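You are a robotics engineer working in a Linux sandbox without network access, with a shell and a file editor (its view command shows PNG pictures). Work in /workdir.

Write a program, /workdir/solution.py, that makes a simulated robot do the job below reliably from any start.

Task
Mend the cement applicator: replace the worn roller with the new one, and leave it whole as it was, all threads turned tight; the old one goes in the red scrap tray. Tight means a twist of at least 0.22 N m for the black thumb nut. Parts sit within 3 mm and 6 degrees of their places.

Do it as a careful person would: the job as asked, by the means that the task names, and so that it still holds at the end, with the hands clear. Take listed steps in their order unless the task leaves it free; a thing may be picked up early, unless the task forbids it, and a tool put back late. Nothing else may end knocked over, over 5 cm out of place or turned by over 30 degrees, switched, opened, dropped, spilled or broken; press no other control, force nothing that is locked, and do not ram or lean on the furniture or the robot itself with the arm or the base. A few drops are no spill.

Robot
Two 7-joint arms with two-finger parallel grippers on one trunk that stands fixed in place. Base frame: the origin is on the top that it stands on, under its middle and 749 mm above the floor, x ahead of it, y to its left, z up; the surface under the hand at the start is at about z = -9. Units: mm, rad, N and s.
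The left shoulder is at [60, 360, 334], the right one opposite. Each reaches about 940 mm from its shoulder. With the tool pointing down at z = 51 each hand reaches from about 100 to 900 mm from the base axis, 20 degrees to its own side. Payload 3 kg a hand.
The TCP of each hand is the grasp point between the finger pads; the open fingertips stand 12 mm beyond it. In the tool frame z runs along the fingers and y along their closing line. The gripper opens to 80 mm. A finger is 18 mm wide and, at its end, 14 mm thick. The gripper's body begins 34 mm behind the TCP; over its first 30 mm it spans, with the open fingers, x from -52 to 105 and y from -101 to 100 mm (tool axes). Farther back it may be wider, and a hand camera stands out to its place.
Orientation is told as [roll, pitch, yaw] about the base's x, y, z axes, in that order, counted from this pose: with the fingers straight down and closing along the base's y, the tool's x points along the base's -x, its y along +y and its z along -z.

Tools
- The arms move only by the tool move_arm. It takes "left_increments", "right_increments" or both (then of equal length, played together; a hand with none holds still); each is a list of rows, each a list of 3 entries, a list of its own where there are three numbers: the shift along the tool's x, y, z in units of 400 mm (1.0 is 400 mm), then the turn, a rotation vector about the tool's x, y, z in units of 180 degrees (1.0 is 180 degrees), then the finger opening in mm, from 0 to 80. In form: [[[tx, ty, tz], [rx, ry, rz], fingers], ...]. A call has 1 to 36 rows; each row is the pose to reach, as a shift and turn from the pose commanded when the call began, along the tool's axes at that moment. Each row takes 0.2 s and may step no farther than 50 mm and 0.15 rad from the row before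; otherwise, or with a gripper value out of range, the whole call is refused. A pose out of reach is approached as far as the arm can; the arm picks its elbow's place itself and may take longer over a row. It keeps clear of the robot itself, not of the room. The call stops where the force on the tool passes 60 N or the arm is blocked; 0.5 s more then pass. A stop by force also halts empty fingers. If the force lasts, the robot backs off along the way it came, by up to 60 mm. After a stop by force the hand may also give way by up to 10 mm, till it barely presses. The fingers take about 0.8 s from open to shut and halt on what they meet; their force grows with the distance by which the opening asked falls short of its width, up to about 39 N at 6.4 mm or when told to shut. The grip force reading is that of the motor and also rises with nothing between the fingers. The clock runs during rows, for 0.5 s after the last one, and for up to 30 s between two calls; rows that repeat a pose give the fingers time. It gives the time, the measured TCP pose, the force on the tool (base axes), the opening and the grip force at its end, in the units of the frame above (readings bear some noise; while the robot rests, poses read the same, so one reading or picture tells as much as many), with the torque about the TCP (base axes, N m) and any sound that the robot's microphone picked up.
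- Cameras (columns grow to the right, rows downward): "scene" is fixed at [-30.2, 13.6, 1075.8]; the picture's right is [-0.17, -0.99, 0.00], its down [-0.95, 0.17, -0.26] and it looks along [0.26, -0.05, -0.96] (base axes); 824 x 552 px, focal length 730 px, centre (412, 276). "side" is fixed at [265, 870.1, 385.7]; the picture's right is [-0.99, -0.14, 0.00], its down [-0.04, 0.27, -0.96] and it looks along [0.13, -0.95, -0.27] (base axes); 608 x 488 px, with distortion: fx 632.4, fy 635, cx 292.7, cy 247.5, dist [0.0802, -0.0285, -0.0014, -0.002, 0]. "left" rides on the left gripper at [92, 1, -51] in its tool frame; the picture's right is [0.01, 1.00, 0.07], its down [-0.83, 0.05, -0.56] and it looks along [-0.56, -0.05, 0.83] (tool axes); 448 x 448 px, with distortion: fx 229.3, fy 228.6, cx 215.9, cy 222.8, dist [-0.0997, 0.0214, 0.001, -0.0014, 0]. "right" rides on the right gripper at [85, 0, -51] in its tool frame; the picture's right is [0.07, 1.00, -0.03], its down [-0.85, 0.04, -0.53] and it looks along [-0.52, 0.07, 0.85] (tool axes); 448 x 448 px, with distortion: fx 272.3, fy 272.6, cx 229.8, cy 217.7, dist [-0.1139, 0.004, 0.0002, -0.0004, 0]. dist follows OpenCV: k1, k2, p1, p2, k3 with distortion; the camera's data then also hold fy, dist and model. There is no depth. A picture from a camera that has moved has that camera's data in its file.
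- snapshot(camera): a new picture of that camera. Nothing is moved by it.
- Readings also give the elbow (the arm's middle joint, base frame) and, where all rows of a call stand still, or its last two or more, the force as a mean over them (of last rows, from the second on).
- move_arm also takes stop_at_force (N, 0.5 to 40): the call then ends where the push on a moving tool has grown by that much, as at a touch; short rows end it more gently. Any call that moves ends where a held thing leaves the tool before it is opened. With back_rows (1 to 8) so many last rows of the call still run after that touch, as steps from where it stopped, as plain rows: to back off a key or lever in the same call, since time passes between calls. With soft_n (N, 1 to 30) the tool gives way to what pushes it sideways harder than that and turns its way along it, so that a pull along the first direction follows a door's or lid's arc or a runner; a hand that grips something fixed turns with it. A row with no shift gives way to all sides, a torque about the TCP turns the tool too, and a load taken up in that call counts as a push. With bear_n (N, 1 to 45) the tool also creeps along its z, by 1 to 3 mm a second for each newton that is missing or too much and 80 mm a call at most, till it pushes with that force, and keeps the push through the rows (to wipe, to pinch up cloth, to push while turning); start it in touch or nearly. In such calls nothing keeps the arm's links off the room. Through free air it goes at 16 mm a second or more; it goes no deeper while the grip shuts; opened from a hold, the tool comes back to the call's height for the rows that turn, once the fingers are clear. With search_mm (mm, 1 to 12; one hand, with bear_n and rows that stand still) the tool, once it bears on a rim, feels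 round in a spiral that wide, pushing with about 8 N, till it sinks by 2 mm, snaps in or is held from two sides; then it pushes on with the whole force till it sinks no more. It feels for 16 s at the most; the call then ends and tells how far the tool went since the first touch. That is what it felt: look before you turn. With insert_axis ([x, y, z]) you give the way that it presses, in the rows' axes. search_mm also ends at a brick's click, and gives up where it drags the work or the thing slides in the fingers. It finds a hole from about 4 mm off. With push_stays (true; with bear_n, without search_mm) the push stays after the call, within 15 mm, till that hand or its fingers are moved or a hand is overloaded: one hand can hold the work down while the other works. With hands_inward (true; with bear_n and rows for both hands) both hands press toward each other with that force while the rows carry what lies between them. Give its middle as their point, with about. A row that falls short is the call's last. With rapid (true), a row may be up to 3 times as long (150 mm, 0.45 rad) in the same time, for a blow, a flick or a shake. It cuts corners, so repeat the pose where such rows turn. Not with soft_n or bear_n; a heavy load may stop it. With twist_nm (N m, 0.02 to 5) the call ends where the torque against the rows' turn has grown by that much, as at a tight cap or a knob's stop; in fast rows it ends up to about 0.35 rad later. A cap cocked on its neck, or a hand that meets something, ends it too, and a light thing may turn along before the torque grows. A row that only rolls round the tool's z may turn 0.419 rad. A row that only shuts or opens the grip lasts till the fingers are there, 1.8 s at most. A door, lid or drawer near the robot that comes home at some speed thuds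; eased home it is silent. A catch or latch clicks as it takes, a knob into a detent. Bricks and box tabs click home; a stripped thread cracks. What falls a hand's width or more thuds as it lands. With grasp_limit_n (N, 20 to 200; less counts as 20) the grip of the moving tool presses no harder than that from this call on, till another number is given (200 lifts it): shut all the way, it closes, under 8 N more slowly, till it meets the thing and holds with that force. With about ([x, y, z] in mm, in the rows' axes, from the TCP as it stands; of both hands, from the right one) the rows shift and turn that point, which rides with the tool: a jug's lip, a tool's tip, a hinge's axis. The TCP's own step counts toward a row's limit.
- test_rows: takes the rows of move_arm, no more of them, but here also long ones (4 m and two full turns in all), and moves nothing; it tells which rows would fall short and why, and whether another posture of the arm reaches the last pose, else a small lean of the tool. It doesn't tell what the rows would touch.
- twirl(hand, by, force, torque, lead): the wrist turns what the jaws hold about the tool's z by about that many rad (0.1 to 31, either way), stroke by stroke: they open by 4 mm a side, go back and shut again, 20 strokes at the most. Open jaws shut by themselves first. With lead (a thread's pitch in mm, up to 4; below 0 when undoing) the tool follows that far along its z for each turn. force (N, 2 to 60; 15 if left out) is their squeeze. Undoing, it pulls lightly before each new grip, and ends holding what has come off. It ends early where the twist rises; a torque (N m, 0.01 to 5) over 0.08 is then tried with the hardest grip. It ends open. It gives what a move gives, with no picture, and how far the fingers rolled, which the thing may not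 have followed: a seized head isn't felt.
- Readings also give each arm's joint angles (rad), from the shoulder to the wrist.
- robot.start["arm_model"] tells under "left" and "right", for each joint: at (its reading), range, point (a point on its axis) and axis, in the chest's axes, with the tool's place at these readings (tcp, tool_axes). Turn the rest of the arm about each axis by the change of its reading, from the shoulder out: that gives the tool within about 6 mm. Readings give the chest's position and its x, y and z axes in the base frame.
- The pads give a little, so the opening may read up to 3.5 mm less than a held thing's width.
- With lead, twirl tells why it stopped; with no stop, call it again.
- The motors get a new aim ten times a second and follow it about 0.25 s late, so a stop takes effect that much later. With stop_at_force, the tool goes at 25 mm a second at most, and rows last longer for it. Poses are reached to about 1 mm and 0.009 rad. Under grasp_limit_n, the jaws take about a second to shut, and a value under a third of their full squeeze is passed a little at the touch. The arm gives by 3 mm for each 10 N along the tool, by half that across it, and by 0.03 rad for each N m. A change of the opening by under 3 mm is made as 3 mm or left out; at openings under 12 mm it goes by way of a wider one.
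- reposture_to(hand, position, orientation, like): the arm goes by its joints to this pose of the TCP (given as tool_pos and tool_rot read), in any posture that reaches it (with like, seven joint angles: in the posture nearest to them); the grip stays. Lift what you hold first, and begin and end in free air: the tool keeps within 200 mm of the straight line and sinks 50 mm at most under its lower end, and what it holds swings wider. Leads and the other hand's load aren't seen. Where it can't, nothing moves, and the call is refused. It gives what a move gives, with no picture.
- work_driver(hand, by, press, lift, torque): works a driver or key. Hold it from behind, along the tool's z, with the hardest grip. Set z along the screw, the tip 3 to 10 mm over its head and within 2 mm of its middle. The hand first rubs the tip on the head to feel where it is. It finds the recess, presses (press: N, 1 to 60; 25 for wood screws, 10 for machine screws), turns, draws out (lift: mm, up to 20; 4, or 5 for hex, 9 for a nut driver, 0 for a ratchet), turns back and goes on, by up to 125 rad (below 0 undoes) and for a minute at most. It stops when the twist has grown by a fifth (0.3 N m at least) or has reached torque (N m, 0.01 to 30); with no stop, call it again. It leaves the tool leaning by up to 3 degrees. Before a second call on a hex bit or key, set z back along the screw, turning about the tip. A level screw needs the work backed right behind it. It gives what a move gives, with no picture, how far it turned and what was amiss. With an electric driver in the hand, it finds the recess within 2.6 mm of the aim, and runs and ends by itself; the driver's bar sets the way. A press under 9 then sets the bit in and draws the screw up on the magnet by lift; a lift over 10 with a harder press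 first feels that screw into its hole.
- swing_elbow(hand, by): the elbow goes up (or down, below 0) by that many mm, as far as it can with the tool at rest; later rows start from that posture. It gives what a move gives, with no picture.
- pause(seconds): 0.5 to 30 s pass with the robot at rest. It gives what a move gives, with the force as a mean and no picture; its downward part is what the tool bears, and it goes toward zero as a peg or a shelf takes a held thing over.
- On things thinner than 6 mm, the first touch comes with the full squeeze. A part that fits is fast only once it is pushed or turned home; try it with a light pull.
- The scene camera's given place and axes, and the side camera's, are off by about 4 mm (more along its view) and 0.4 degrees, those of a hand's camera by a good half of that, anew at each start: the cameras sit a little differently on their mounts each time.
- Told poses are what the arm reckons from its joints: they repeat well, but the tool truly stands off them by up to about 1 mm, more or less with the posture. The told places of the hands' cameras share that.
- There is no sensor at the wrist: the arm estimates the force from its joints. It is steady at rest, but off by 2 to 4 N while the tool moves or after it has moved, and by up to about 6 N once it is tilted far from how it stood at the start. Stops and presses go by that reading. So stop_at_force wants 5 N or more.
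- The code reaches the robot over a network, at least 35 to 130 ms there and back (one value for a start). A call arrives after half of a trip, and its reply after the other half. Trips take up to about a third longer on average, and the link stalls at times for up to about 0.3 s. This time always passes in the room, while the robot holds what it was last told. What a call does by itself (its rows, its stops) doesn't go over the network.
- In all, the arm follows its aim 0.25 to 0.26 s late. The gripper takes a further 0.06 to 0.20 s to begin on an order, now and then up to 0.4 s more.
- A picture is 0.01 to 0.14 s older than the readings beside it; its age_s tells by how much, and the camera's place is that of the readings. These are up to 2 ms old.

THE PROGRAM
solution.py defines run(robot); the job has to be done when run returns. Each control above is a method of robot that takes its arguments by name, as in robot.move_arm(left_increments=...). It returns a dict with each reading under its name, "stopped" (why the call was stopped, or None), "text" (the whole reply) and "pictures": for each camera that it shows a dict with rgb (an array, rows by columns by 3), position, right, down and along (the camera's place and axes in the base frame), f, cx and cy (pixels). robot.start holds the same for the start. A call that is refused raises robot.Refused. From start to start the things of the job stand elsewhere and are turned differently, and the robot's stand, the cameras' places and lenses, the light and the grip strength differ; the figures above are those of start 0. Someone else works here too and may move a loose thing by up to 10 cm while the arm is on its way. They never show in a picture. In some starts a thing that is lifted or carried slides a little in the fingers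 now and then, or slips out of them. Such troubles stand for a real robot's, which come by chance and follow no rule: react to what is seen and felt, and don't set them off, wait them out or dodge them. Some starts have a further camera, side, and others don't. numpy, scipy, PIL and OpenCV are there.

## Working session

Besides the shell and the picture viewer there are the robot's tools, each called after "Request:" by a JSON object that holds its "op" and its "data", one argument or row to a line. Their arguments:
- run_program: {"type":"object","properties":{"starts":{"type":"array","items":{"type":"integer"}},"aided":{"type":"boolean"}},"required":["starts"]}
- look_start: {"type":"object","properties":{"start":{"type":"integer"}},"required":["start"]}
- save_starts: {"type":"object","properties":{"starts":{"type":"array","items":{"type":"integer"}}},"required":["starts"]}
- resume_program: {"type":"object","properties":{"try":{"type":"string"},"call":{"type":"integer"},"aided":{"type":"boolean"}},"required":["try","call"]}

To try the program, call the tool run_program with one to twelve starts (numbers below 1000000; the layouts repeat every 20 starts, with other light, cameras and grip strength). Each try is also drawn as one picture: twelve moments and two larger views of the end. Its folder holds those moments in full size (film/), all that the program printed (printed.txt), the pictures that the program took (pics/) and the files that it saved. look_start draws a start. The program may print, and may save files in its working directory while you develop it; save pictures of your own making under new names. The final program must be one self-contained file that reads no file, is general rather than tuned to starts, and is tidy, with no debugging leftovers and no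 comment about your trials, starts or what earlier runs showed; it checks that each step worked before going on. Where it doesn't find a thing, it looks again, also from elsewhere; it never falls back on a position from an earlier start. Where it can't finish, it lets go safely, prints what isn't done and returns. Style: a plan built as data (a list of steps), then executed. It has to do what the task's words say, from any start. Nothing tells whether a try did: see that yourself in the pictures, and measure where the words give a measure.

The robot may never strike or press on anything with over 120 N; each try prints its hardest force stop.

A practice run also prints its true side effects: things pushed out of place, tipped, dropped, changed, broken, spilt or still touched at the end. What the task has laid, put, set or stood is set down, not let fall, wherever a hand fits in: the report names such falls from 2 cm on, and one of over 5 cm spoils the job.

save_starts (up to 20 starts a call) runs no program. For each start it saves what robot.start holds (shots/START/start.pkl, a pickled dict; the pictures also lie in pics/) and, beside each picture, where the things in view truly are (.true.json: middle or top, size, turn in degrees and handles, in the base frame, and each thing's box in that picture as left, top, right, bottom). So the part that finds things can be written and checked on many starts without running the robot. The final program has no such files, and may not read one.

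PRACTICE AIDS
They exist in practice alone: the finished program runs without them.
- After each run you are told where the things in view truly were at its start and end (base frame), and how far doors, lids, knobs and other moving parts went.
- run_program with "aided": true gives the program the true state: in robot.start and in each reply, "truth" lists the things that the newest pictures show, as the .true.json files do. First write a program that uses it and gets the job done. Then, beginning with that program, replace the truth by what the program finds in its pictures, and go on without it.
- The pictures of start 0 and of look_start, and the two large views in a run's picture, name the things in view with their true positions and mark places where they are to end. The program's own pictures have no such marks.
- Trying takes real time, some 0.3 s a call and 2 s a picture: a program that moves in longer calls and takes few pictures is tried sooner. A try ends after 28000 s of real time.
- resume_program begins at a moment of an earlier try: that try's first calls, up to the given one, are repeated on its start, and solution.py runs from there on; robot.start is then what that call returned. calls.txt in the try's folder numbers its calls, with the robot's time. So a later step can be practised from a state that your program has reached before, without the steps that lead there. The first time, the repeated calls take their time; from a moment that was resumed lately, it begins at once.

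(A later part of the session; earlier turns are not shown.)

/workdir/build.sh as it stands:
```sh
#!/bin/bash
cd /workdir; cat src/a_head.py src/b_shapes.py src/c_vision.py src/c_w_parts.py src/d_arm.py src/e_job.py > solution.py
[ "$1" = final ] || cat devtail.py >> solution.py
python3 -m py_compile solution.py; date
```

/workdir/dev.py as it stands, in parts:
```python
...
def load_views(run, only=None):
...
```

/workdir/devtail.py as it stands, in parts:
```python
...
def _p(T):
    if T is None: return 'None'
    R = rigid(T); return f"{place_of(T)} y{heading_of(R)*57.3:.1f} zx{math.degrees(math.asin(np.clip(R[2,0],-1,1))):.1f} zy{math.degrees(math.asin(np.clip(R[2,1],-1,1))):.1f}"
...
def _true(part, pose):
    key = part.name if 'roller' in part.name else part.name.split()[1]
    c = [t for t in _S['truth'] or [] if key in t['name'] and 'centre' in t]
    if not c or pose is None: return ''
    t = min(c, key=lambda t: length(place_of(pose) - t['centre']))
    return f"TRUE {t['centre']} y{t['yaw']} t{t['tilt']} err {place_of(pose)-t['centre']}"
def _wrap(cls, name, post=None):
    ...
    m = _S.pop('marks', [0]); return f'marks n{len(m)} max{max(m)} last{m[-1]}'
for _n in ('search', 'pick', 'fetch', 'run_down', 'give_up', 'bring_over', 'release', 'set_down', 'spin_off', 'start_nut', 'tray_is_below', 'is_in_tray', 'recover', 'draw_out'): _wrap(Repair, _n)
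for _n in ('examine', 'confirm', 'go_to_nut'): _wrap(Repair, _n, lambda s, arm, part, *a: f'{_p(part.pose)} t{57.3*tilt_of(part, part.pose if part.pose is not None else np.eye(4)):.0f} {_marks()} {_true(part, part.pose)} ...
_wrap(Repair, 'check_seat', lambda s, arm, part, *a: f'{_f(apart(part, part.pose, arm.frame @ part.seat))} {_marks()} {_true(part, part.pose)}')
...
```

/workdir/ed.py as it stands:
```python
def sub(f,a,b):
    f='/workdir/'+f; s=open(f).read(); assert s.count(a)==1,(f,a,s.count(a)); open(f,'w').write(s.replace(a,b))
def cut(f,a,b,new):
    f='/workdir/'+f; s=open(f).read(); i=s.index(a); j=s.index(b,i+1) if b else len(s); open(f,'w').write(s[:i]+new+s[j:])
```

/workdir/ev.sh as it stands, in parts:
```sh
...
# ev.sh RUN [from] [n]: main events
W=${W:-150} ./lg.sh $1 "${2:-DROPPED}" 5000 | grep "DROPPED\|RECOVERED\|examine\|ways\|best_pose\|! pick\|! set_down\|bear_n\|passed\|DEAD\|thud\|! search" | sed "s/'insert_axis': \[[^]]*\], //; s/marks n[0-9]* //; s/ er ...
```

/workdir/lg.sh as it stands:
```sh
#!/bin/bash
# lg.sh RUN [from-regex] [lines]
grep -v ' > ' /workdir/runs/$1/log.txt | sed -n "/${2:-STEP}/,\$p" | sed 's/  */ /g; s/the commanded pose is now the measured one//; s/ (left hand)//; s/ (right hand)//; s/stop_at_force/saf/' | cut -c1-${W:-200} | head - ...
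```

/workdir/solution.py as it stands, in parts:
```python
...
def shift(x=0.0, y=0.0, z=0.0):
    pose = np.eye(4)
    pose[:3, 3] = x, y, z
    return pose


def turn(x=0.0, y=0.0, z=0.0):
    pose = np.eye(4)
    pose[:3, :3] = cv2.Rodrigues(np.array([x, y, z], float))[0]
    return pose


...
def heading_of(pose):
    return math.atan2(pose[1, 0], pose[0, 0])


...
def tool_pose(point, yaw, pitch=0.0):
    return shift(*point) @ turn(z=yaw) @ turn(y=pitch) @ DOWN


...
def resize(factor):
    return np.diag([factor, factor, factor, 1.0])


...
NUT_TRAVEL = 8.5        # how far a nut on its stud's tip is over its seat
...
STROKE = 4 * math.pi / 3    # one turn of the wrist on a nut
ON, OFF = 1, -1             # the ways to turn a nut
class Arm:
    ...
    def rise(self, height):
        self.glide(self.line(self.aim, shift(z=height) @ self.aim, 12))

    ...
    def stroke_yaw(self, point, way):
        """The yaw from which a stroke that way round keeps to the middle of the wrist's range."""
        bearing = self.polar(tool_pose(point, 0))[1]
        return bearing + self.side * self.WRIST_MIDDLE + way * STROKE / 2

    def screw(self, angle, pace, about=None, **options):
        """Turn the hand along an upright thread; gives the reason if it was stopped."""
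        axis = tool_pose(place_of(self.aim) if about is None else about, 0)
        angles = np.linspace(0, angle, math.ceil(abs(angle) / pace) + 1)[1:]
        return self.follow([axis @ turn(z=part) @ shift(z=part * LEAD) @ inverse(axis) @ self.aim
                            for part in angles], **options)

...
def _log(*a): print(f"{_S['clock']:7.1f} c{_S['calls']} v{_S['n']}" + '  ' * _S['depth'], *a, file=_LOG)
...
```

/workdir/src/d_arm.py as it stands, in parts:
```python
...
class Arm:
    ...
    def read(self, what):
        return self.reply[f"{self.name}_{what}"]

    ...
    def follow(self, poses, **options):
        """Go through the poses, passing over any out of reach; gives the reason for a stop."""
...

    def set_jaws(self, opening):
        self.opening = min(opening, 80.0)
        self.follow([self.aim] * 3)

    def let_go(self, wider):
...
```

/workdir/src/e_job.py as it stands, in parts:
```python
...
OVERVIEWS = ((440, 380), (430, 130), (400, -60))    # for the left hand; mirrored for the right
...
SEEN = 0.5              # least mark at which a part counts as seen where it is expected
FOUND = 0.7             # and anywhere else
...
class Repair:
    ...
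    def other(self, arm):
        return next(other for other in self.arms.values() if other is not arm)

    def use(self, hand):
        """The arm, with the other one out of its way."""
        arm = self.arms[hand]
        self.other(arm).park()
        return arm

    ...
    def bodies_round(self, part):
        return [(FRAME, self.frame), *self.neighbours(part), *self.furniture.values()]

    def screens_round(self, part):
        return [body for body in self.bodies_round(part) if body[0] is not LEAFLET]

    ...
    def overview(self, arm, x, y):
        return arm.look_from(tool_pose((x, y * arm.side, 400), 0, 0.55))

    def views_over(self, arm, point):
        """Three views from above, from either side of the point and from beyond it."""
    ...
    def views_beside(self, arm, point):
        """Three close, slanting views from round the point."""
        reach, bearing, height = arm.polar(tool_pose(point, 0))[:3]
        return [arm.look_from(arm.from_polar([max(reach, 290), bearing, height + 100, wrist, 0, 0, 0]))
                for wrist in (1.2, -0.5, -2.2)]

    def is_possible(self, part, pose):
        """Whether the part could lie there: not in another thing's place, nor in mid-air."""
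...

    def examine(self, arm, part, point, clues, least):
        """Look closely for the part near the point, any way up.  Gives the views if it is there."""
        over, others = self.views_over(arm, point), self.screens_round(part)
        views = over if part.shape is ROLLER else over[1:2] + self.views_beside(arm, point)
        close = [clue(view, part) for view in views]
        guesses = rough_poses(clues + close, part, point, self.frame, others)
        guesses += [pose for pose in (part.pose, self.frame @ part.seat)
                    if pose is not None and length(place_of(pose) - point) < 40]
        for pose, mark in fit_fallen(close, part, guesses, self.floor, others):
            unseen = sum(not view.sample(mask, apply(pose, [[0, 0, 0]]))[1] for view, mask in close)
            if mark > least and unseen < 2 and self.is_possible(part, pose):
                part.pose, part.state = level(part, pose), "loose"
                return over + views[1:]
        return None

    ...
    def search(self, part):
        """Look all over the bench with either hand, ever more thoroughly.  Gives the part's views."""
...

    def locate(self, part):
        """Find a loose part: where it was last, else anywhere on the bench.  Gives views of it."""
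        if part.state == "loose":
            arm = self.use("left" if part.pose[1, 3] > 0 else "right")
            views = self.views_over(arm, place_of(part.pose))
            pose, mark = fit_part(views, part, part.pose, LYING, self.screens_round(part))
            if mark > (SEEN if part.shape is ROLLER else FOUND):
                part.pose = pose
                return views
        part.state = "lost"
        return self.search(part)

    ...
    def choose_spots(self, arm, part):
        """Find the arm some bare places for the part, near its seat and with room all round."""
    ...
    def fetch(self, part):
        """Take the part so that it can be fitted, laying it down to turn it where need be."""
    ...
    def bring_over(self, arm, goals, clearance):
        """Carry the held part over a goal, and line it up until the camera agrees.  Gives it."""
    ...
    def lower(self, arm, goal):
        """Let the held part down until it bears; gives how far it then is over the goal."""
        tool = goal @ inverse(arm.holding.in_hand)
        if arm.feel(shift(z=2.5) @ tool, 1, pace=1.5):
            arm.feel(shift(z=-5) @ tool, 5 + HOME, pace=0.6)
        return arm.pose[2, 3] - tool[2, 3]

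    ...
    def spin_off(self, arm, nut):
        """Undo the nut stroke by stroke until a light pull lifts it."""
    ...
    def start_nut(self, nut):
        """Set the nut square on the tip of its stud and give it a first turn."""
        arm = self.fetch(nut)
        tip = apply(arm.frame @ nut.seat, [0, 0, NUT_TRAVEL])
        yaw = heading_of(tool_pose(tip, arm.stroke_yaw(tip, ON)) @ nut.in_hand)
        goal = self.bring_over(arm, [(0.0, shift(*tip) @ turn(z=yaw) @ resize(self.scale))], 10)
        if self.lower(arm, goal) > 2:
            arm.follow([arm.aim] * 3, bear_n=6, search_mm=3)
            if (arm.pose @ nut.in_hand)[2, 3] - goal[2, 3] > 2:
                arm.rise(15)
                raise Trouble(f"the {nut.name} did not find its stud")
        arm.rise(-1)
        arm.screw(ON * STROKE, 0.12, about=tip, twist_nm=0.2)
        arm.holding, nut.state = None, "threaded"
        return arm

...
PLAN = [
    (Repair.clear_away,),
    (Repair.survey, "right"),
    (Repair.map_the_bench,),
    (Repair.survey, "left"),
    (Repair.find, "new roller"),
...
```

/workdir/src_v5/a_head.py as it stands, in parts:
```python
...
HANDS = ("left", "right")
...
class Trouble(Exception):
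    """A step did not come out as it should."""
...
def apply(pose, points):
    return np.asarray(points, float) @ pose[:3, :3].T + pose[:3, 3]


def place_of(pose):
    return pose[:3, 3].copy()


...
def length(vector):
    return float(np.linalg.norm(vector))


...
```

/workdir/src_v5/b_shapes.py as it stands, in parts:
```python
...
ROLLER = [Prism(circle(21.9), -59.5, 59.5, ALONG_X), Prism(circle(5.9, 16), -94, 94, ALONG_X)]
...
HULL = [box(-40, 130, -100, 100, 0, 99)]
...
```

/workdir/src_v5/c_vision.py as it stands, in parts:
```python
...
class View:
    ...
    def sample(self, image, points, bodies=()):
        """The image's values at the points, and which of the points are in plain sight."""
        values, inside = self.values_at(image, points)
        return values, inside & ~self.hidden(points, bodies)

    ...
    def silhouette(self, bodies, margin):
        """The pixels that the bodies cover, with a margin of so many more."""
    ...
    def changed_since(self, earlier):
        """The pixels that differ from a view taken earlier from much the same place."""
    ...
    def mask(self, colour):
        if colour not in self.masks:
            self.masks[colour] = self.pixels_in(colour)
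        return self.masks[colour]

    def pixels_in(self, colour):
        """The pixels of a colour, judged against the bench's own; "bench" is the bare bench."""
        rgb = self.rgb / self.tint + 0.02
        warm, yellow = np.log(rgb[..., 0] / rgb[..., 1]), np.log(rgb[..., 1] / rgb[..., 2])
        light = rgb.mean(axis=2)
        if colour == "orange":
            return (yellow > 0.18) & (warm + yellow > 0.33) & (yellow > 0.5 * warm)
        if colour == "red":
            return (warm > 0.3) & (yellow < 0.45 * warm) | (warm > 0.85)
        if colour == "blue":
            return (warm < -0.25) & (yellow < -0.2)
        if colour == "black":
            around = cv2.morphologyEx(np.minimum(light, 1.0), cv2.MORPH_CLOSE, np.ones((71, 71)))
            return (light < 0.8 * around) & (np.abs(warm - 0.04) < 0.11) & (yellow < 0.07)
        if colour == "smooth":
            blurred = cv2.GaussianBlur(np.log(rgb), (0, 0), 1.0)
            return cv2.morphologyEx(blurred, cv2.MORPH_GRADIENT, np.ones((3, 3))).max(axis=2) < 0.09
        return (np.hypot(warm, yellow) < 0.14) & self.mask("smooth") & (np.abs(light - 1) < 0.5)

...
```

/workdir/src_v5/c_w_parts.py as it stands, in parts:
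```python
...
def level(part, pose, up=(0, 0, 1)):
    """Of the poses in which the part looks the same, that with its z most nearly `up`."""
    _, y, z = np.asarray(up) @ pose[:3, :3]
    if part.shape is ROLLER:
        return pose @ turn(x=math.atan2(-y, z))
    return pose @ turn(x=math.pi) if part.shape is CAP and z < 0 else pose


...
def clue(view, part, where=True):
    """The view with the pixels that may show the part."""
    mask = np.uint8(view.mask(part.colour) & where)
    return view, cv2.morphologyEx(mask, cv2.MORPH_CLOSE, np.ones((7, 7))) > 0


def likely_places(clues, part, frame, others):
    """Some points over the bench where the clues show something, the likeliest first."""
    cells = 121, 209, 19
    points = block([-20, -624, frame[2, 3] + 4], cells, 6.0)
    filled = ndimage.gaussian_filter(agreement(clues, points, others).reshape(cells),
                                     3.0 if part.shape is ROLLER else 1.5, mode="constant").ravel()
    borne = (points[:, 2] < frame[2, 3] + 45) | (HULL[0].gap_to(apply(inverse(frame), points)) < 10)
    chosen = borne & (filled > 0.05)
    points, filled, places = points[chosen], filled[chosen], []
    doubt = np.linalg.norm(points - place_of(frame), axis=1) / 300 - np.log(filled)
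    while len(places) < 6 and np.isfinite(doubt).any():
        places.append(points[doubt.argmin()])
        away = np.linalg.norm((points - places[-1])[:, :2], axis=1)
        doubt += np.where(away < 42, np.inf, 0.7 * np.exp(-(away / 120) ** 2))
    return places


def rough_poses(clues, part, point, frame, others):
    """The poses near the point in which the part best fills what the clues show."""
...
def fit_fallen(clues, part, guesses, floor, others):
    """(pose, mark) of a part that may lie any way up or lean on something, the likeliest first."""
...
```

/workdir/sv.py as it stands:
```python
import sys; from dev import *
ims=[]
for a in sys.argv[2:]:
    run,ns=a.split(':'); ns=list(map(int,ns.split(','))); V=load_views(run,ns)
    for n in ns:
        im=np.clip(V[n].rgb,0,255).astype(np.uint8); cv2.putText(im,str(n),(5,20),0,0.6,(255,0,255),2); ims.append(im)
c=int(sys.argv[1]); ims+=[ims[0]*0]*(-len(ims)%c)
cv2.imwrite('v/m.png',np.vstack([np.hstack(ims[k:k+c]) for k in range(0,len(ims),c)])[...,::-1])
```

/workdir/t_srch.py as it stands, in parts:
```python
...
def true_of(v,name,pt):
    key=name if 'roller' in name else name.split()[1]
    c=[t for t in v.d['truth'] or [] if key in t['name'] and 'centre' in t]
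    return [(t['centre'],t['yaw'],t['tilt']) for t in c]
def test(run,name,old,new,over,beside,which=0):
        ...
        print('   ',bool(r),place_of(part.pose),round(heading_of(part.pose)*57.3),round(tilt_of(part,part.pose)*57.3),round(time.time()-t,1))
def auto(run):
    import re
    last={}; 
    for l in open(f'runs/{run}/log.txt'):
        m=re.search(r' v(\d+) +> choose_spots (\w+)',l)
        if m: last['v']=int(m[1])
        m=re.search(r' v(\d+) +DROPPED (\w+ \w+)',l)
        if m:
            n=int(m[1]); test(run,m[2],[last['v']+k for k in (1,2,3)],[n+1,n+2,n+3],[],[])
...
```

```bash
cd /workdir && cat > t_eng.py <<'E'
import re,glob,sys
for d in sorted(sum([glob.glob(f'runs/{r}_start*') for r in sys.argv[1:]],[])):
    L=open(d+'/log.txt').read().split('\n'); 
    for i,l in enumerate(L):
        if '< start_nut' in l:
            j=max(k for k in range(i) if '< bring_over' in L[k]); out=[]
            for m in L[j+1:i]:
                v=re.findall(r'\[([-\d., ]+)\]',m)
                if '< lower' in m: out.append('P'+m.split('lower')[1].split()[0])
                elif '# move' in m:
                    kind='S' if 'search' in m else 'T' if 'twist' in m else 'f' if 'stop_at' in m else 'm'
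                    row=re.search(r'row (\d+)',m); big=re.search(r'limit at (\d+)',m)
                    out.append(f"{kind}{row[1] if row else ''}{'!'+big[1] if big else ''}({','.join(str(round(float(x))) for x in v[-2].split(','))})")
            h=next(m for m in L[i:] if 'go_to_nut' in m and ('<' in m or '!' in m))
            print(d[5:].replace('_start','/'),l.split()[-1][0],' '.join(out),'h',h.split('go_to_nut')[1].split()[0])
E
python3 t_eng.py 019 020
```

```text
019/21 r f9(1,4,0) P1.17 h 6.69
019/21 l f9(-1,0,1) P-1.37 m(-8,6,18) T(-8,-1,13) h 6.29
019/26 r f8(1,0,0) P0.87 T9(1,0,2) h 8.34
019/26 l f7(-2,0,1) P0.93 h 7.64
019/27 r f10(1,0,0) P-1.77 h 5.00
019/27 l f10(0,0,0) P-1.91 h 5.25
019/29 r f8(-2,-1,-2) P0.93 h 7.82
019/29 l f8(-1,-1,2) P0.80 h 8.40
019/30 r f9(0,0,0) P-0.39 m(-1,-1,2) T(-2,-1,2) h 6.97
019/30 l f8(-1,0,1) P-0.09 m(-3,1,6) T(-6,-2,0) h 7.17
019/32 r f10(-2,-2,1) P-2.78 T18(-2,-1,0) h 6.07
019/32 l f7(-1,2,1) f2(-1,1,2) P3.39 S3(-1,1,0) T(-8,7,16) h 5.59
019/33 r f8(-1,-1,1) f6(-1,-2,0) P-1.43 T6(-2,0,3) h 6.21
019/33 l f9(0,0,1) P-1.12 T13(0,1,0) h 6.62
019/34 r f9(3,1,1) P0.27 h 7.18
019/34 l f7(-2,2,-1) f5(-2,2,-1) P-1.00 h 7.05
019/35 r f8(0,-2,1) f2(0,-1,1) P1.30 h 8.60
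019/35 l f8(0,0,0) P0.96 h 8.76
019/36 r f8(3,3,1) P0.54 h 8.05
019/36 l f8(0,1,3) P0.51 h 8.11
019/38 r f8(0,0,2) P0.09 h 7.28
019/38 l f6(0,0,1) f3(0,0,0) P3.52 S3(2,-1,0) T21(0,1,1) h 7.85
019/39 r f9(0,0,1) P0.08 h 7.71
019/39 l f10(0,1,2) P-0.06 h 7.49
020/40 r f5(0,-1,-1) f5(0,-1,0) P2.32 S3(-1,-1,0) T3(0,-1,0) h 8.16
020/40 r f6(0,-2,1) P-0.05 h 7.43
020/40 l f5(-1,0,0) P0.14 T14(1,1,0) h 8.40
020/41 r f8(1,0,0) P-1.61 h 5.89
020/41 l f6(-1,2,2) f2(-1,1,0) P3.58 S3!126(-1,2,0) T5!93(5,2,-20) h 7.15
020/42 r f9(0,1,-2) P-1.95 h 5.80
020/42 l f4(0,1,0) P2.96 S3(-2,0,1) h 5.75
020/43 r f6(-1,0,-1) P0.52 h 7.33
020/43 l f6(4,4,-2) P-0.13 h 7.12
020/44 r f4(-2,-2,5) P2.59 S3(-2,0,4) h 7.44
020/44 l f6(0,-2,1) f5(0,-1,1) P0.70 h 7.41
020/45 r f10(1,1,0) P-1.61 h 6.11
020/45 l f13(0,-1,0) P-1.88 h 5.63
020/48 r f4(2,1,0) f5(2,0,2) P1.31 T26(1,1,2) h 7.85
020/48 l f5(-2,0,-1) P-0.21 h 7.22
020/51 r f4(-2,2,1) P2.59 S3(-1,2,0) h 6.92
020/51 l f5(1,0,0) P-0.48 T14(0,1,0) h 7.67
020/53 r f10(-1,1,0) P-2.38 T4(1,-2,1) h 6.02
020/53 l f7(1,0,-1) P-1.12 T3(0,0,1) h 6.58
020/55 r f5(-2,0,2) P0.24 h 8.88
020/55 l f6(3,0,0) f5(3,1,-1) P0.90 h 9.07
020/57 r f5!71(3,5,-12) P0.22 m(-11,-9,31) T6(1,4,-4) h 8.22
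020/57 l f6!92(2,-4,1) P-0.46 T11(1,-2,-1) h 7.97
```

```bash
cd /workdir && W=190 ./lg.sh 020_start50 "STEP take off right cap" 3000 | grep "STEP\|examine\|! [a-z_]* Trouble\|bear_n\|thud\|left the tool\|best_pose (\|choose_spots" | grep -v "! fetch\|! pick.*no grasp" | sed "s/'insert_axis': \[[^]]*\], //; s/marks n[0-9]* //; s/ err .*//; s/^ *[0-9.]* //; s/last[0-9.]* //" | cut -c1-150 | head -48
```

```text
c227 v63 STEP take off right cap cpu 33
c228 v63 < best_pose (right,[231.63 -58.86 77.75] y-4.8 zx-0.0 zy0.0) tests 3
c234 v66 < choose_spots . [[552.5, -362.5], [160.0, 7.5], [395.0, -297.5], [390.0, -432.5]]
c246 v68 # move_arm {'saf': 35} stopped in row 9: the held thing left the tool;  [232.2, -57.9, 101.8] [1.1, -1.3, 0.7] 0.0 j [ 0.31 0.78 -2.11]
c246 v68 ! pick Trouble('the right cap slipped out of the fingers')
c269 v77 < examine . [262.2 -61.57 69.36] y-4.3 zx0.6 zy-2.2 t2 max0.9 TRUE [262.0, -62.0, 70.0] y-94.0 t0
c276 v80 < best_pose (right,[232.56 -59.14 77.41] y175.7 zx-0.6 zy-2.2) tests 4
c282 v83 < choose_spots . [[552.5, -362.5], [160.0, 40.0], [160.0, -7.5], [400.0, -297.5]]
c296 v86 < best_pose (right,[ 526.31 -377.57 12.48] y-150.0 zx-0.0 zy0.0) tests 5
c297 v86 # move_arm {} heard: thud | stopped in row 29: the held thing left the tool;  [526.5, -377.8, 175.2] [0.0, -0.8, 0.6] 0.0 j [ 0.45 -0.49 -0.5
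c297 v86 ! set_down Trouble('the right cap slipped out of the fingers')
c316 v95 < examine . [228.44 -31.05 37.24] y177.8 zx-75.1 zy1.2 t75 max0.54 TRUE [274.0, 89.0, 70.0] y-95.0 t0
c316 v95 STEP take off left cap cpu 64
c319 v95 < best_pose (left,[244.59 92.08 77.72] y-4.7 zx-0.0 zy0.0) tests 6
c325 v98 < choose_spots . [[377.5, 185.0], [390.0, 315.0], [530.0, 400.0], [392.5, 250.0]]
c340 v101 < best_pose (left,[362.68 159.15 11.53] y60.0 zx-0.0 zy-0.0) tests 7
c347 v103 STEP scrap worn roller cpu 67
c354 v105 < best_pose (left,[268.14 13.88 58.95] y85.3 zx-0.0 zy0.0) tests 8
c360 v108 < choose_spots . [[552.5, 420.0], [390.0, 315.0], [160.0, 37.5], [160.0, -35.0]]
c374 v111 < best_pose (left,[ 276.44 -270.42 26.67] y78.5 zx-0.7 zy-0.0) tests 9
c394 v117 STEP seat new roller cpu 73
c418 v120 < best_pose (right,[ 53.67 167.2 22.68] y-158.0 zx-0.0 zy8.6) tests 23
c424 v123 < choose_spots . [[402.5, -487.5], [160.0, 17.5], [397.5, -297.5], [502.5, -317.5]]
c438 v126 < best_pose (right,[271.56 60.07 58.82] y85.3 zx0.3 zy-0.0) tests 24
c450 v129 STEP seat left cap cpu 81
c461 v132 < best_pose (left,[362.79 158.29 11.55] y60.1 zx0.0 zy0.0) tests 25
c467 v135 < choose_spots . [[387.5, 315.0], [530.0, 400.0], [160.0, 40.0], [315.0, 162.5]]
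c481 v138 < best_pose (left,[244.4 92.15 76.52] y-4.5 zx0.7 zy0.0) tests 26
c492 v141 STEP seat right cap cpu 84
c518 v153 < examine . [296.37 -11.72 28.54] y84.8 zx-0.5 zy11.2 t11 max0.54 TRUE [275.0, 90.0, 70.0] y-94.0 t0
c519 v153 < best_pose (right,[299.92 -11.72 51.58] y180.0 zx17.2 zy0.0) tests 27
c524 v153 # move_arm {'bear_n': 7, 'saf': 20} stopped in row 6: touch [301.7, -9.6, 43.4] [-0.9, -1.3,
c543 v162 < examine . [296.52 -12.01 28.83] y84.5 zx-0.1 zy11.4 t11 max0.52 TRUE [275.0, 90.0, 70.0] y-94.0 t0
c544 v162 < best_pose (right,[300.06 -12.01 51.81] y180.0 zx17.2 zy0.0) tests 28
c549 v162 # move_arm {'bear_n': 7, 'saf': 20} stopped in row 6: touch [301.6, -11.4, 43.7] [2.5, -0.5
c568 v171 < examine . [296.31 -11.69 28.73] y84.5 zx-1.2 zy10.5 t11 max0.52 TRUE [275.0, 90.0, 70.0] y-94.0 t0
c592 v183 < examine . [296.53 -11.86 28.81] y84.8 zx-0.3 zy12.4 t12 max0.56 TRUE [275.0, 90.0, 70.0] y-94.0 t0
c593 v183 < best_pose (right,[300.08 -11.86 52. ] y180.0 zx17.2 zy0.0) tests 29
c598 v183 # move_arm {'bear_n': 7, 'saf': 20} stopped in row 5: touch [300.1, -10.9, 45.5] [-0.8, 0.0
c617 v192 < examine . [296.5 -11.76 27.74] y85.1 zx0.0 zy9.6 t10 max0.57 TRUE [275.0, 90.0, 70.0] y-94.0 t0
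c618 v192 < best_pose (right,[300.05 -11.76 50.36] y180.0 zx17.2 zy0.0) tests 30
c623 v192 # move_arm {'bear_n': 7, 'saf': 20} stopped in row 5: touch [301.0, -11.0, 44.4] [-1.3, -1
c642 v201 < examine . [296.56 -11.99 28.34] y85.0 zx-0.1 zy10.2 t10 max0.54 TRUE [275.0, 90.0, 70.0] y-94.0 t0
c666 v213 < examine . [296.73 -10. 29.27] y88.0 zx-17.0 zy9.3 t20 max0.62 TRUE [275.0, 90.0, 70.0] y-94.0 t0
c667 v213 < best_pose (right,[300.28 -10. 55.02] y180.0 zx17.2 zy0.0) tests 31
c691 v222 < examine . [297.73 -9.57 30.08] y87.0 zx-13.7 zy10.9 t18 max0.54 TRUE [275.0, 90.0, 70.0] y-94.0 t0
c692 v222 < best_pose (right,[301.27 -9.57 55.57] y180.0 zx17.2 zy0.0) tests 32
c697 v222 # move_arm {'bear_n': 7, 'saf': 20} stopped in row 6: touch [301.7, -7.8, 47.4] [0.7, -2.6,
```

```bash
cd /workdir && grep places runs/020_start50/log.txt | sed -n 2,5p | cut -c1-170; python3 sv.py 3 020_start50:87,88,89,93,94,95; python3 - <<'E'
import sys; sys.argv=['x']
from t_srch import *
test('020_start50','right cap',[81,82,83],[87,88,89],[],[])
E
grep -h "< examine" runs/019_*/log.txt runs/020_*/log.txt runs/018_*/log.txt -A1 | grep -B1 "< search" | grep examine | sed 's/.*examine . //; s/marks n[0-9]* //; s/last[0-9.]* //; s/  */ /g' | awk '{for(i=1;i<=NF;i++) if($i ~ /^max/) {m=substr($i,4)+0; if(m<0.78) print}}' | grep -v "^\[29[0-9]" | cut -c1-150 | head -30
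```

```text
  580.3 c255 v71   places [[274.0, -54.0, 72.0], [232.0, -60.0, 72.0], [286.0, -12.0, 18.0], [298.0, -90.0, 96.0]]
  689.4 c304 v89   places [[256.0, -48.0, 72.0], [556.0, -360.0, 12.0], [298.0, -48.0, 66.0]]
 1091.0 c506 v147       places [[298.0, -12.0, 30.0], [298.0, 30.0, 24.0], [226.0, -24.0, 30.0], [298.0, 72.0, 12.0]]
 1171.1 c531 v156       places [[298.0, -12.0, 30.0], [292.0, 30.0, 18.0], [232.0, 0.0, 36.0], [304.0, -54.0, 84.0]]
020_start50 right cap 0.5 [[256, -48, 72], [556, -360, 12], [286, -12, 18], [298, -54, 72]] 0.4
020_start50 right cap 0.7 [[292, -18, 84], [280, 60, 90], [316, 234, 24], [232, 360, 24], [250, -24, 84], [430, -150, 30]] 0.9
   true [([274.0, 89.0, 70.0], -95.0, 0), ([576.0, -346.0, 4.0], -45.0, 180)]
[403.98 168.42 14.77] y176.7 zx-0.0 zy-0.0 t0 max0.72 TRUE [404.0, 169.0, 14.0] y-3.0 t11 err [-0.02 -0.58 0.77]
[228.44 -31.05 37.24] y177.8 zx-75.1 zy1.2 t75 max0.54 TRUE [274.0, 89.0, 70.0] y-95.0 t0 err [ -45.56 -120.05 -32.76]
[ 18.62 -29.73 38.72] y101.4 zx-72.5 zy-3.3 t107 max0.64 
[ 20.78 -36.3 63.14] y99.6 zx-55.6 zy4.3 t56 max0.6 
[374.45 46.47 15.06] y84.0 zx0.3 zy83.1 t83 max0.74 
[158.09 378.68 2.8 ] y-178.3 zx-34.8 zy0.9 t35 max0.76 
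[158.45 377.37 3.03] y2.3 zx35.5 zy-0.3 t35 max0.72 
[157.06 369.63 1.78] y1.5 zx35.7 zy-1.1 t36 max0.7 
[ 455.68 -300.34 28.7 ] y13.3 zx-10.0 zy0.0 t10 max0.76 TRUE [456.0, -300.0, 31.0] y-167.0 t16 err [-0.32 -0.34 -2.3 ]
[ 462.28 -234.51 30.26] y16.7 zx-10.8 zy0.0 t11 max0.75 TRUE [463.0, -234.0, 32.0] y-163.0 t132 err [-0.72 -0.51 -1.74]
[ 464.64 -236.68 29.7 ] y15.8 zx-10.1 zy-0.0 t10 max0.72 TRUE [465.0, -236.0, 31.0] y-164.0 t123 err [-0.36 -0.68 -1.3 ]
```

View /workdir/v/m.png

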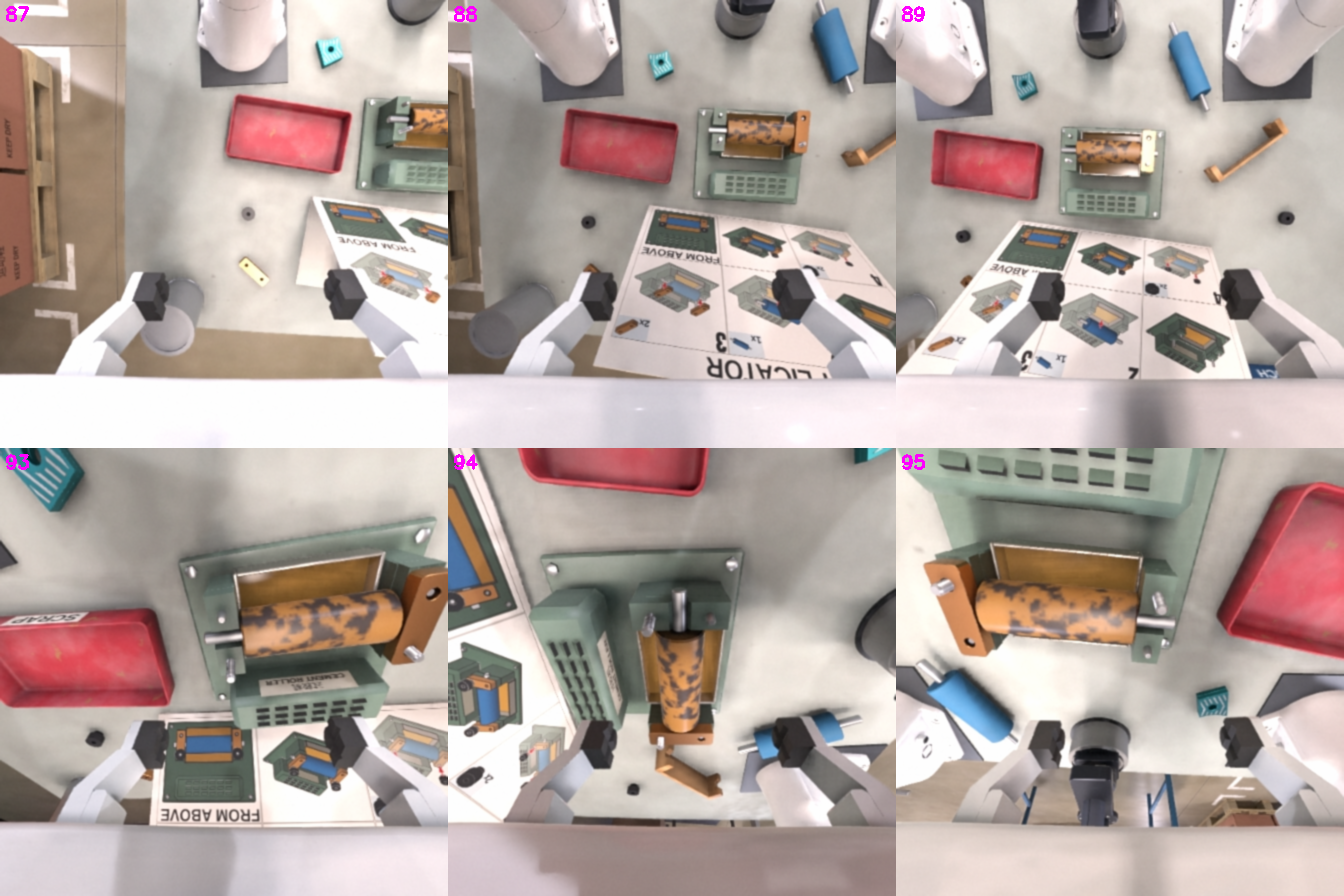

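```bash
cd /workdir && rm -rf src_v6 && cp -r src src_v6 && cat > e1.py <<'E'
from ed import *
cut('src/e_job.py','    def examine(self','    def locate(self','''    def examine(self, arm, part, point, clues):
        """Look closely for the part near the point, any way up.  Gives (mark, pose, views)."""
        over, others = self.views_over(arm, point), self.screens_round(part)
        views = over if part.shape is ROLLER else over[1:2] + self.views_beside(arm, point)
        close = [clue(view, part) for view in views]
        guesses = rough_poses(clues + close, part, point, self.frame, others)
        guesses += [pose for pose in (part.pose, self.frame @ part.seat)
                    if pose is not None and length(place_of(pose) - point) < 40]
        for pose, mark in fit_fallen(close, part, guesses, self.floor, others):
            unseen = sum(not view.sample(mask, apply(pose, [[0, 0, 0]]))[1] for view, mask in close)
            if mark > SEEN and unseen < 2 and self.is_possible(part, pose):
                return mark, level(part, pose), over + views[1:] + [view for view, _ in clues]
        return 0.0, None, []

    def leads(self, arm, part):
        """(point, clues) for the part from over the bench: by change, then by colour in the open."""
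        wide, bodies = [self.overview(arm, x, y) for x, y in OVERVIEWS], self.bodies_round(part)
        alike = [(other.shape, other.pose) for other in self.parts.values()
                 if other.colour == part.colour and other.state != "lost"]
        stand = [self.furniture["stand"]] if part.colour == "black" else []
        by_change = [clue(view, part, view.changed_since(earlier) & ~view.silhouette(alike, 2)
                          | view.silhouette([(part.shape, part.pose)], 2))
                     for view, earlier in zip(wide, arm.overviews)]
        by_colour = [clue(view, part, ~view.silhouette(alike + stand, 3)) for view in wide]
        ranked = [(rank + handicap, point, clues) for handicap, clues, screens
                  in ((0, by_change, bodies), (1.5, by_colour, [*bodies, (HULL, self.frame)])) if clues
                  for rank, point in enumerate(likely_places(clues, part, self.frame, screens))]
        return [lead[1:] for lead in sorted(ranked, key=lambda lead: lead[0])]

    def sightings(self, part):
        """What close looks at the leads show, first with the hand that had the part last."""
        for hand in sorted(HANDS, key=lambda hand: hand != part.last_hand):
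            arm, tried = self.use(hand), []
            for point, clues in self.leads(arm, part):
                if all(length((point - other)[:2]) > 20 for other in tried):
                    tried.append(point)
                    yield self.examine(arm, part, point, clues)

    def search(self, part):
        """Look all over the bench; a faint match counts only for want of a better.  Gives views."""
        best_mark, best_pose, best_views = 0.0, None, []
        for mark, pose, views in self.sightings(part):
            if mark > best_mark:
                best_mark, best_pose, best_views = mark, pose, views
            if mark > FOUND:
                break
        if not best_views:
            raise Trouble(f"the {part.name} is nowhere to be seen")
        part.pose, part.state = best_pose, "loose"
        return best_views

''')
sub('src/c_w_parts.py','while len(places) < 6','while len(places) < 4')
sub('src/d_arm.py','''    def set_jaws(self, opening):
        self.opening = min(opening, 80.0)
        self.follow([self.aim] * 3)
''','''    def set_jaws(self, opening, force=200):
        self.opening = min(opening, 80.0)
        self.follow([self.aim] * 3, grasp_limit_n=force)
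''')
sub('devtail.py',"for _n in ('examine', 'confirm', 'go_to_nut')","_wrap(Repair, 'examine'); _wrap(Repair, 'search', lambda s, part: f'{_p(part.pose)} {_true(part, part.pose)}')\nfor _n in ('confirm', 'go_to_nut')")
sub('devtail.py',"for _n in ('search', 'pick'","for _n in ('pick'")
cut('t_srch.py','    res=[]','def auto','''    L=R.leads(A,part); print(run,name,[p.round().astype(int).tolist() for p,_ in L],round(time.time()-t,1))
    print('   true',true_of(V[new[1]],name,None))
    if over:
        R.views_over=lambda *a:[V[n] for n in over]; R.views_beside=lambda *a:[V[n] for n in beside]
        m,p,_=R.examine(None,part,*L[which]); print('   ',m,p is not None and place_of(p))
''')
E
python3 e1.py && ./build.sh && python3 - <<'E' | sed 's/, /,/g; s/\.0//g' | cut -c1-190
import sys; sys.argv=['x']
from t_srch import *
test('020_start50','right cap',[81,82,83],[87,88,89],[],[])
test('020_start50','right cap',[],[145,146,147],[],[])
auto('018_start14'); auto('018_start19')
V=load_views('020_start50',[87])[87]; print(V.tint,V.rgb[271,254],V.mask('orange')[264:280,246:262].mean())
E
```

```text
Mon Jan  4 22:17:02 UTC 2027
020_start50 right cap [[256,-48,72],[556,-360,12],[316,234,24],[286,-12,18],[232,360,24],[298,-54,72],[310,-18,102],[430,-150,30]] 0.8
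   true [([274,89,70],-95,0),([576,-346,4],-45,180)]
020_start50 right cap [[322,228,36],[232,360,24],[310,-18,102],[430,-150,30]] 0.4
   true [([275,90,70],-94,0),([576,-346,4],-45,180)]
018_start14 right cap [[184,-84,12],[226,-84,18],[394,138,30],[142,-84,6],[184,-84,12],[358,252,18],[382,180,24]] 0.7
   true [([335,37,67],-96,0),([189,-82,8],-86,90)]
018_start14 right cap [[448,-204,12],[478,-174,6],[394,138,30],[418,-234,12],[442,-210,12],[436,-144,96],[358,252,18],[382,180,24]] 0.7
   true [([335,37,67],-96,0),([449,-204,3],141,0)]
018_start14 right cap [[130,66,12],[88,60,6],[400,138,18],[172,72,36],[130,66,12],[358,252,18],[382,180,18]] 0.7
   true []
018_start14 right nut [[490,-198,12],[484,-198,18],[574,-492,36],[568,-60,36],[382,-12,102]] 2.1
   true []
018_start14 right nut [[232,114,12],[568,-60,36],[232,114,12],[574,-492,36],[346,66,30]] 2.2
   true []
018_start14 right nut [[46,-72,12],[550,288,12],[568,-66,36],[76,-102,36],[46,-78,12],[76,-42,36],[310,72,18],[574,-492,36]] 2.2
   true []
018_start19 left cap [[364,180,21],[328,210,15],[406,108,21],[430,96,15],[382,240,21],[424,138,15],[400,150,27],[532,-72,33]] 0.8
   true [([341,195,12],98,90),([312,-148,74],-88,0)]
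018_start19 left cap [[328,234,15],[304,270,15],[412,108,21],[382,240,21],[400,150,21],[526,-132,33]] 0.7
   true [([318,251,6],39,0),([312,-148,74],-88,0)]
018_start19 left cap [[334,162,21],[364,282,27],[334,162,21],[382,138,15],[364,282,27],[412,168,15],[382,138,15],[532,-72,33]] 0.9
   true []
018_start19 left nut [[382,90,15],[376,48,105],[382,90,15],[526,-114,39],[568,18,39],[226,120,15]] 1.5
   true []
018_start19 left nut [[238,-174,21],[262,-138,75],[232,-174,21],[526,-102,39],[226,120,15],[568,18,39]] 1.6
   true []
018_start19 left nut [[190,12,14],[214,-24,38],[190,12,14],[148,-408,20],[532,-114,38],[154,-366,20],[340,-198,20],[226,114,14]] 1.6
   true []
[179.73 167.44 1609] [254.51 254.62 223.54] 03125
```

```bash
cd /workdir && cat > e1.py <<'E'
from ed import *
sub('src/c_vision.py','''            return (yellow > 0.18) & (warm + yellow > 0.33) & (yellow > 0.5 * warm)
''','''            glaring = (self.rgb[..., 0] > 250) & (self.rgb[..., 2] < 242) & (yellow > 0.04)
            return (yellow > 0.18) & (warm + yellow > 0.33) & (yellow > 0.5 * warm) | glaring
''')
sub('src/e_job.py','''        if self.lower(arm, goal) > 2:
''','''        arm.set_jaws(0, force=20)   # a light grip lets the thread pull the nut into line
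        if self.lower(arm, goal) > 2:
''')
E
python3 e1.py && cat > nuttail.py <<'E'


def _cycles(self, name):
    nut = self.parts[name]; arm = self.use(nut.hand); todo = nut.__dict__.setdefault('todo', list(range(10)))
    rng = _RNG
    if nut.state == 'threaded':
        self.choose_spots(arm, nut); self.spin_off(arm, nut)
    else: arm = self.fetch(nut)
    while todo:
        k = todo.pop(); limit = (20, 200)[k % 2]
        if k % 2 or not hasattr(nut, 'off'): nut.off = turn(z=rng.uniform(0, 6.28))[:3, 0] * rng.uniform(0.5, 1.3)
        tip = apply(arm.frame @ nut.seat, [0, 0, NUT_TRAVEL]) + nut.off
        yaw = heading_of(tool_pose(tip, arm.stroke_yaw(tip, ON)) @ nut.in_hand)
        goal = self.bring_over(arm, [(0.0, shift(*tip) @ turn(z=yaw) @ resize(self.scale))], 10)
        _log('TRIAL', limit, nut.off[:2])
        arm.set_jaws(0, force=limit); _log('grip', arm.read('finger_force'), arm.width)
        if self.lower(arm, goal) > 2:
            arm.follow([arm.aim] * 3, bear_n=6, search_mm=3)
            if (arm.pose @ nut.in_hand)[2, 3] - goal[2, 3] > 2:
                arm.rise(15); _log('MISSED'); _log('TRIALEND'); continue
        arm.rise(-1)
        arm.screw(ON * STROKE, 0.12, about=tip, twist_nm=0.2)
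        arm.holding, nut.state = None, "threaded"; _log('TRIALEND')
        if todo: self.spin_off(arm, nut)
_run2 = run
def run(robot):
    global _RNG, ATTEMPTS
    ATTEMPTS = 4
    _RNG = np.random.default_rng(int(abs(sum(robot.start['pictures']['scene']['position'])) * 1000))
    PLAN[4:] = [(_cycles, ('left nut', 'right nut')[_RNG.integers(2)])]
    _run2(robot); raise SystemError('test only')
E
./build.sh && cat nuttail.py >> solution.py
```

```text
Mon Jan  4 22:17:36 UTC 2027
```

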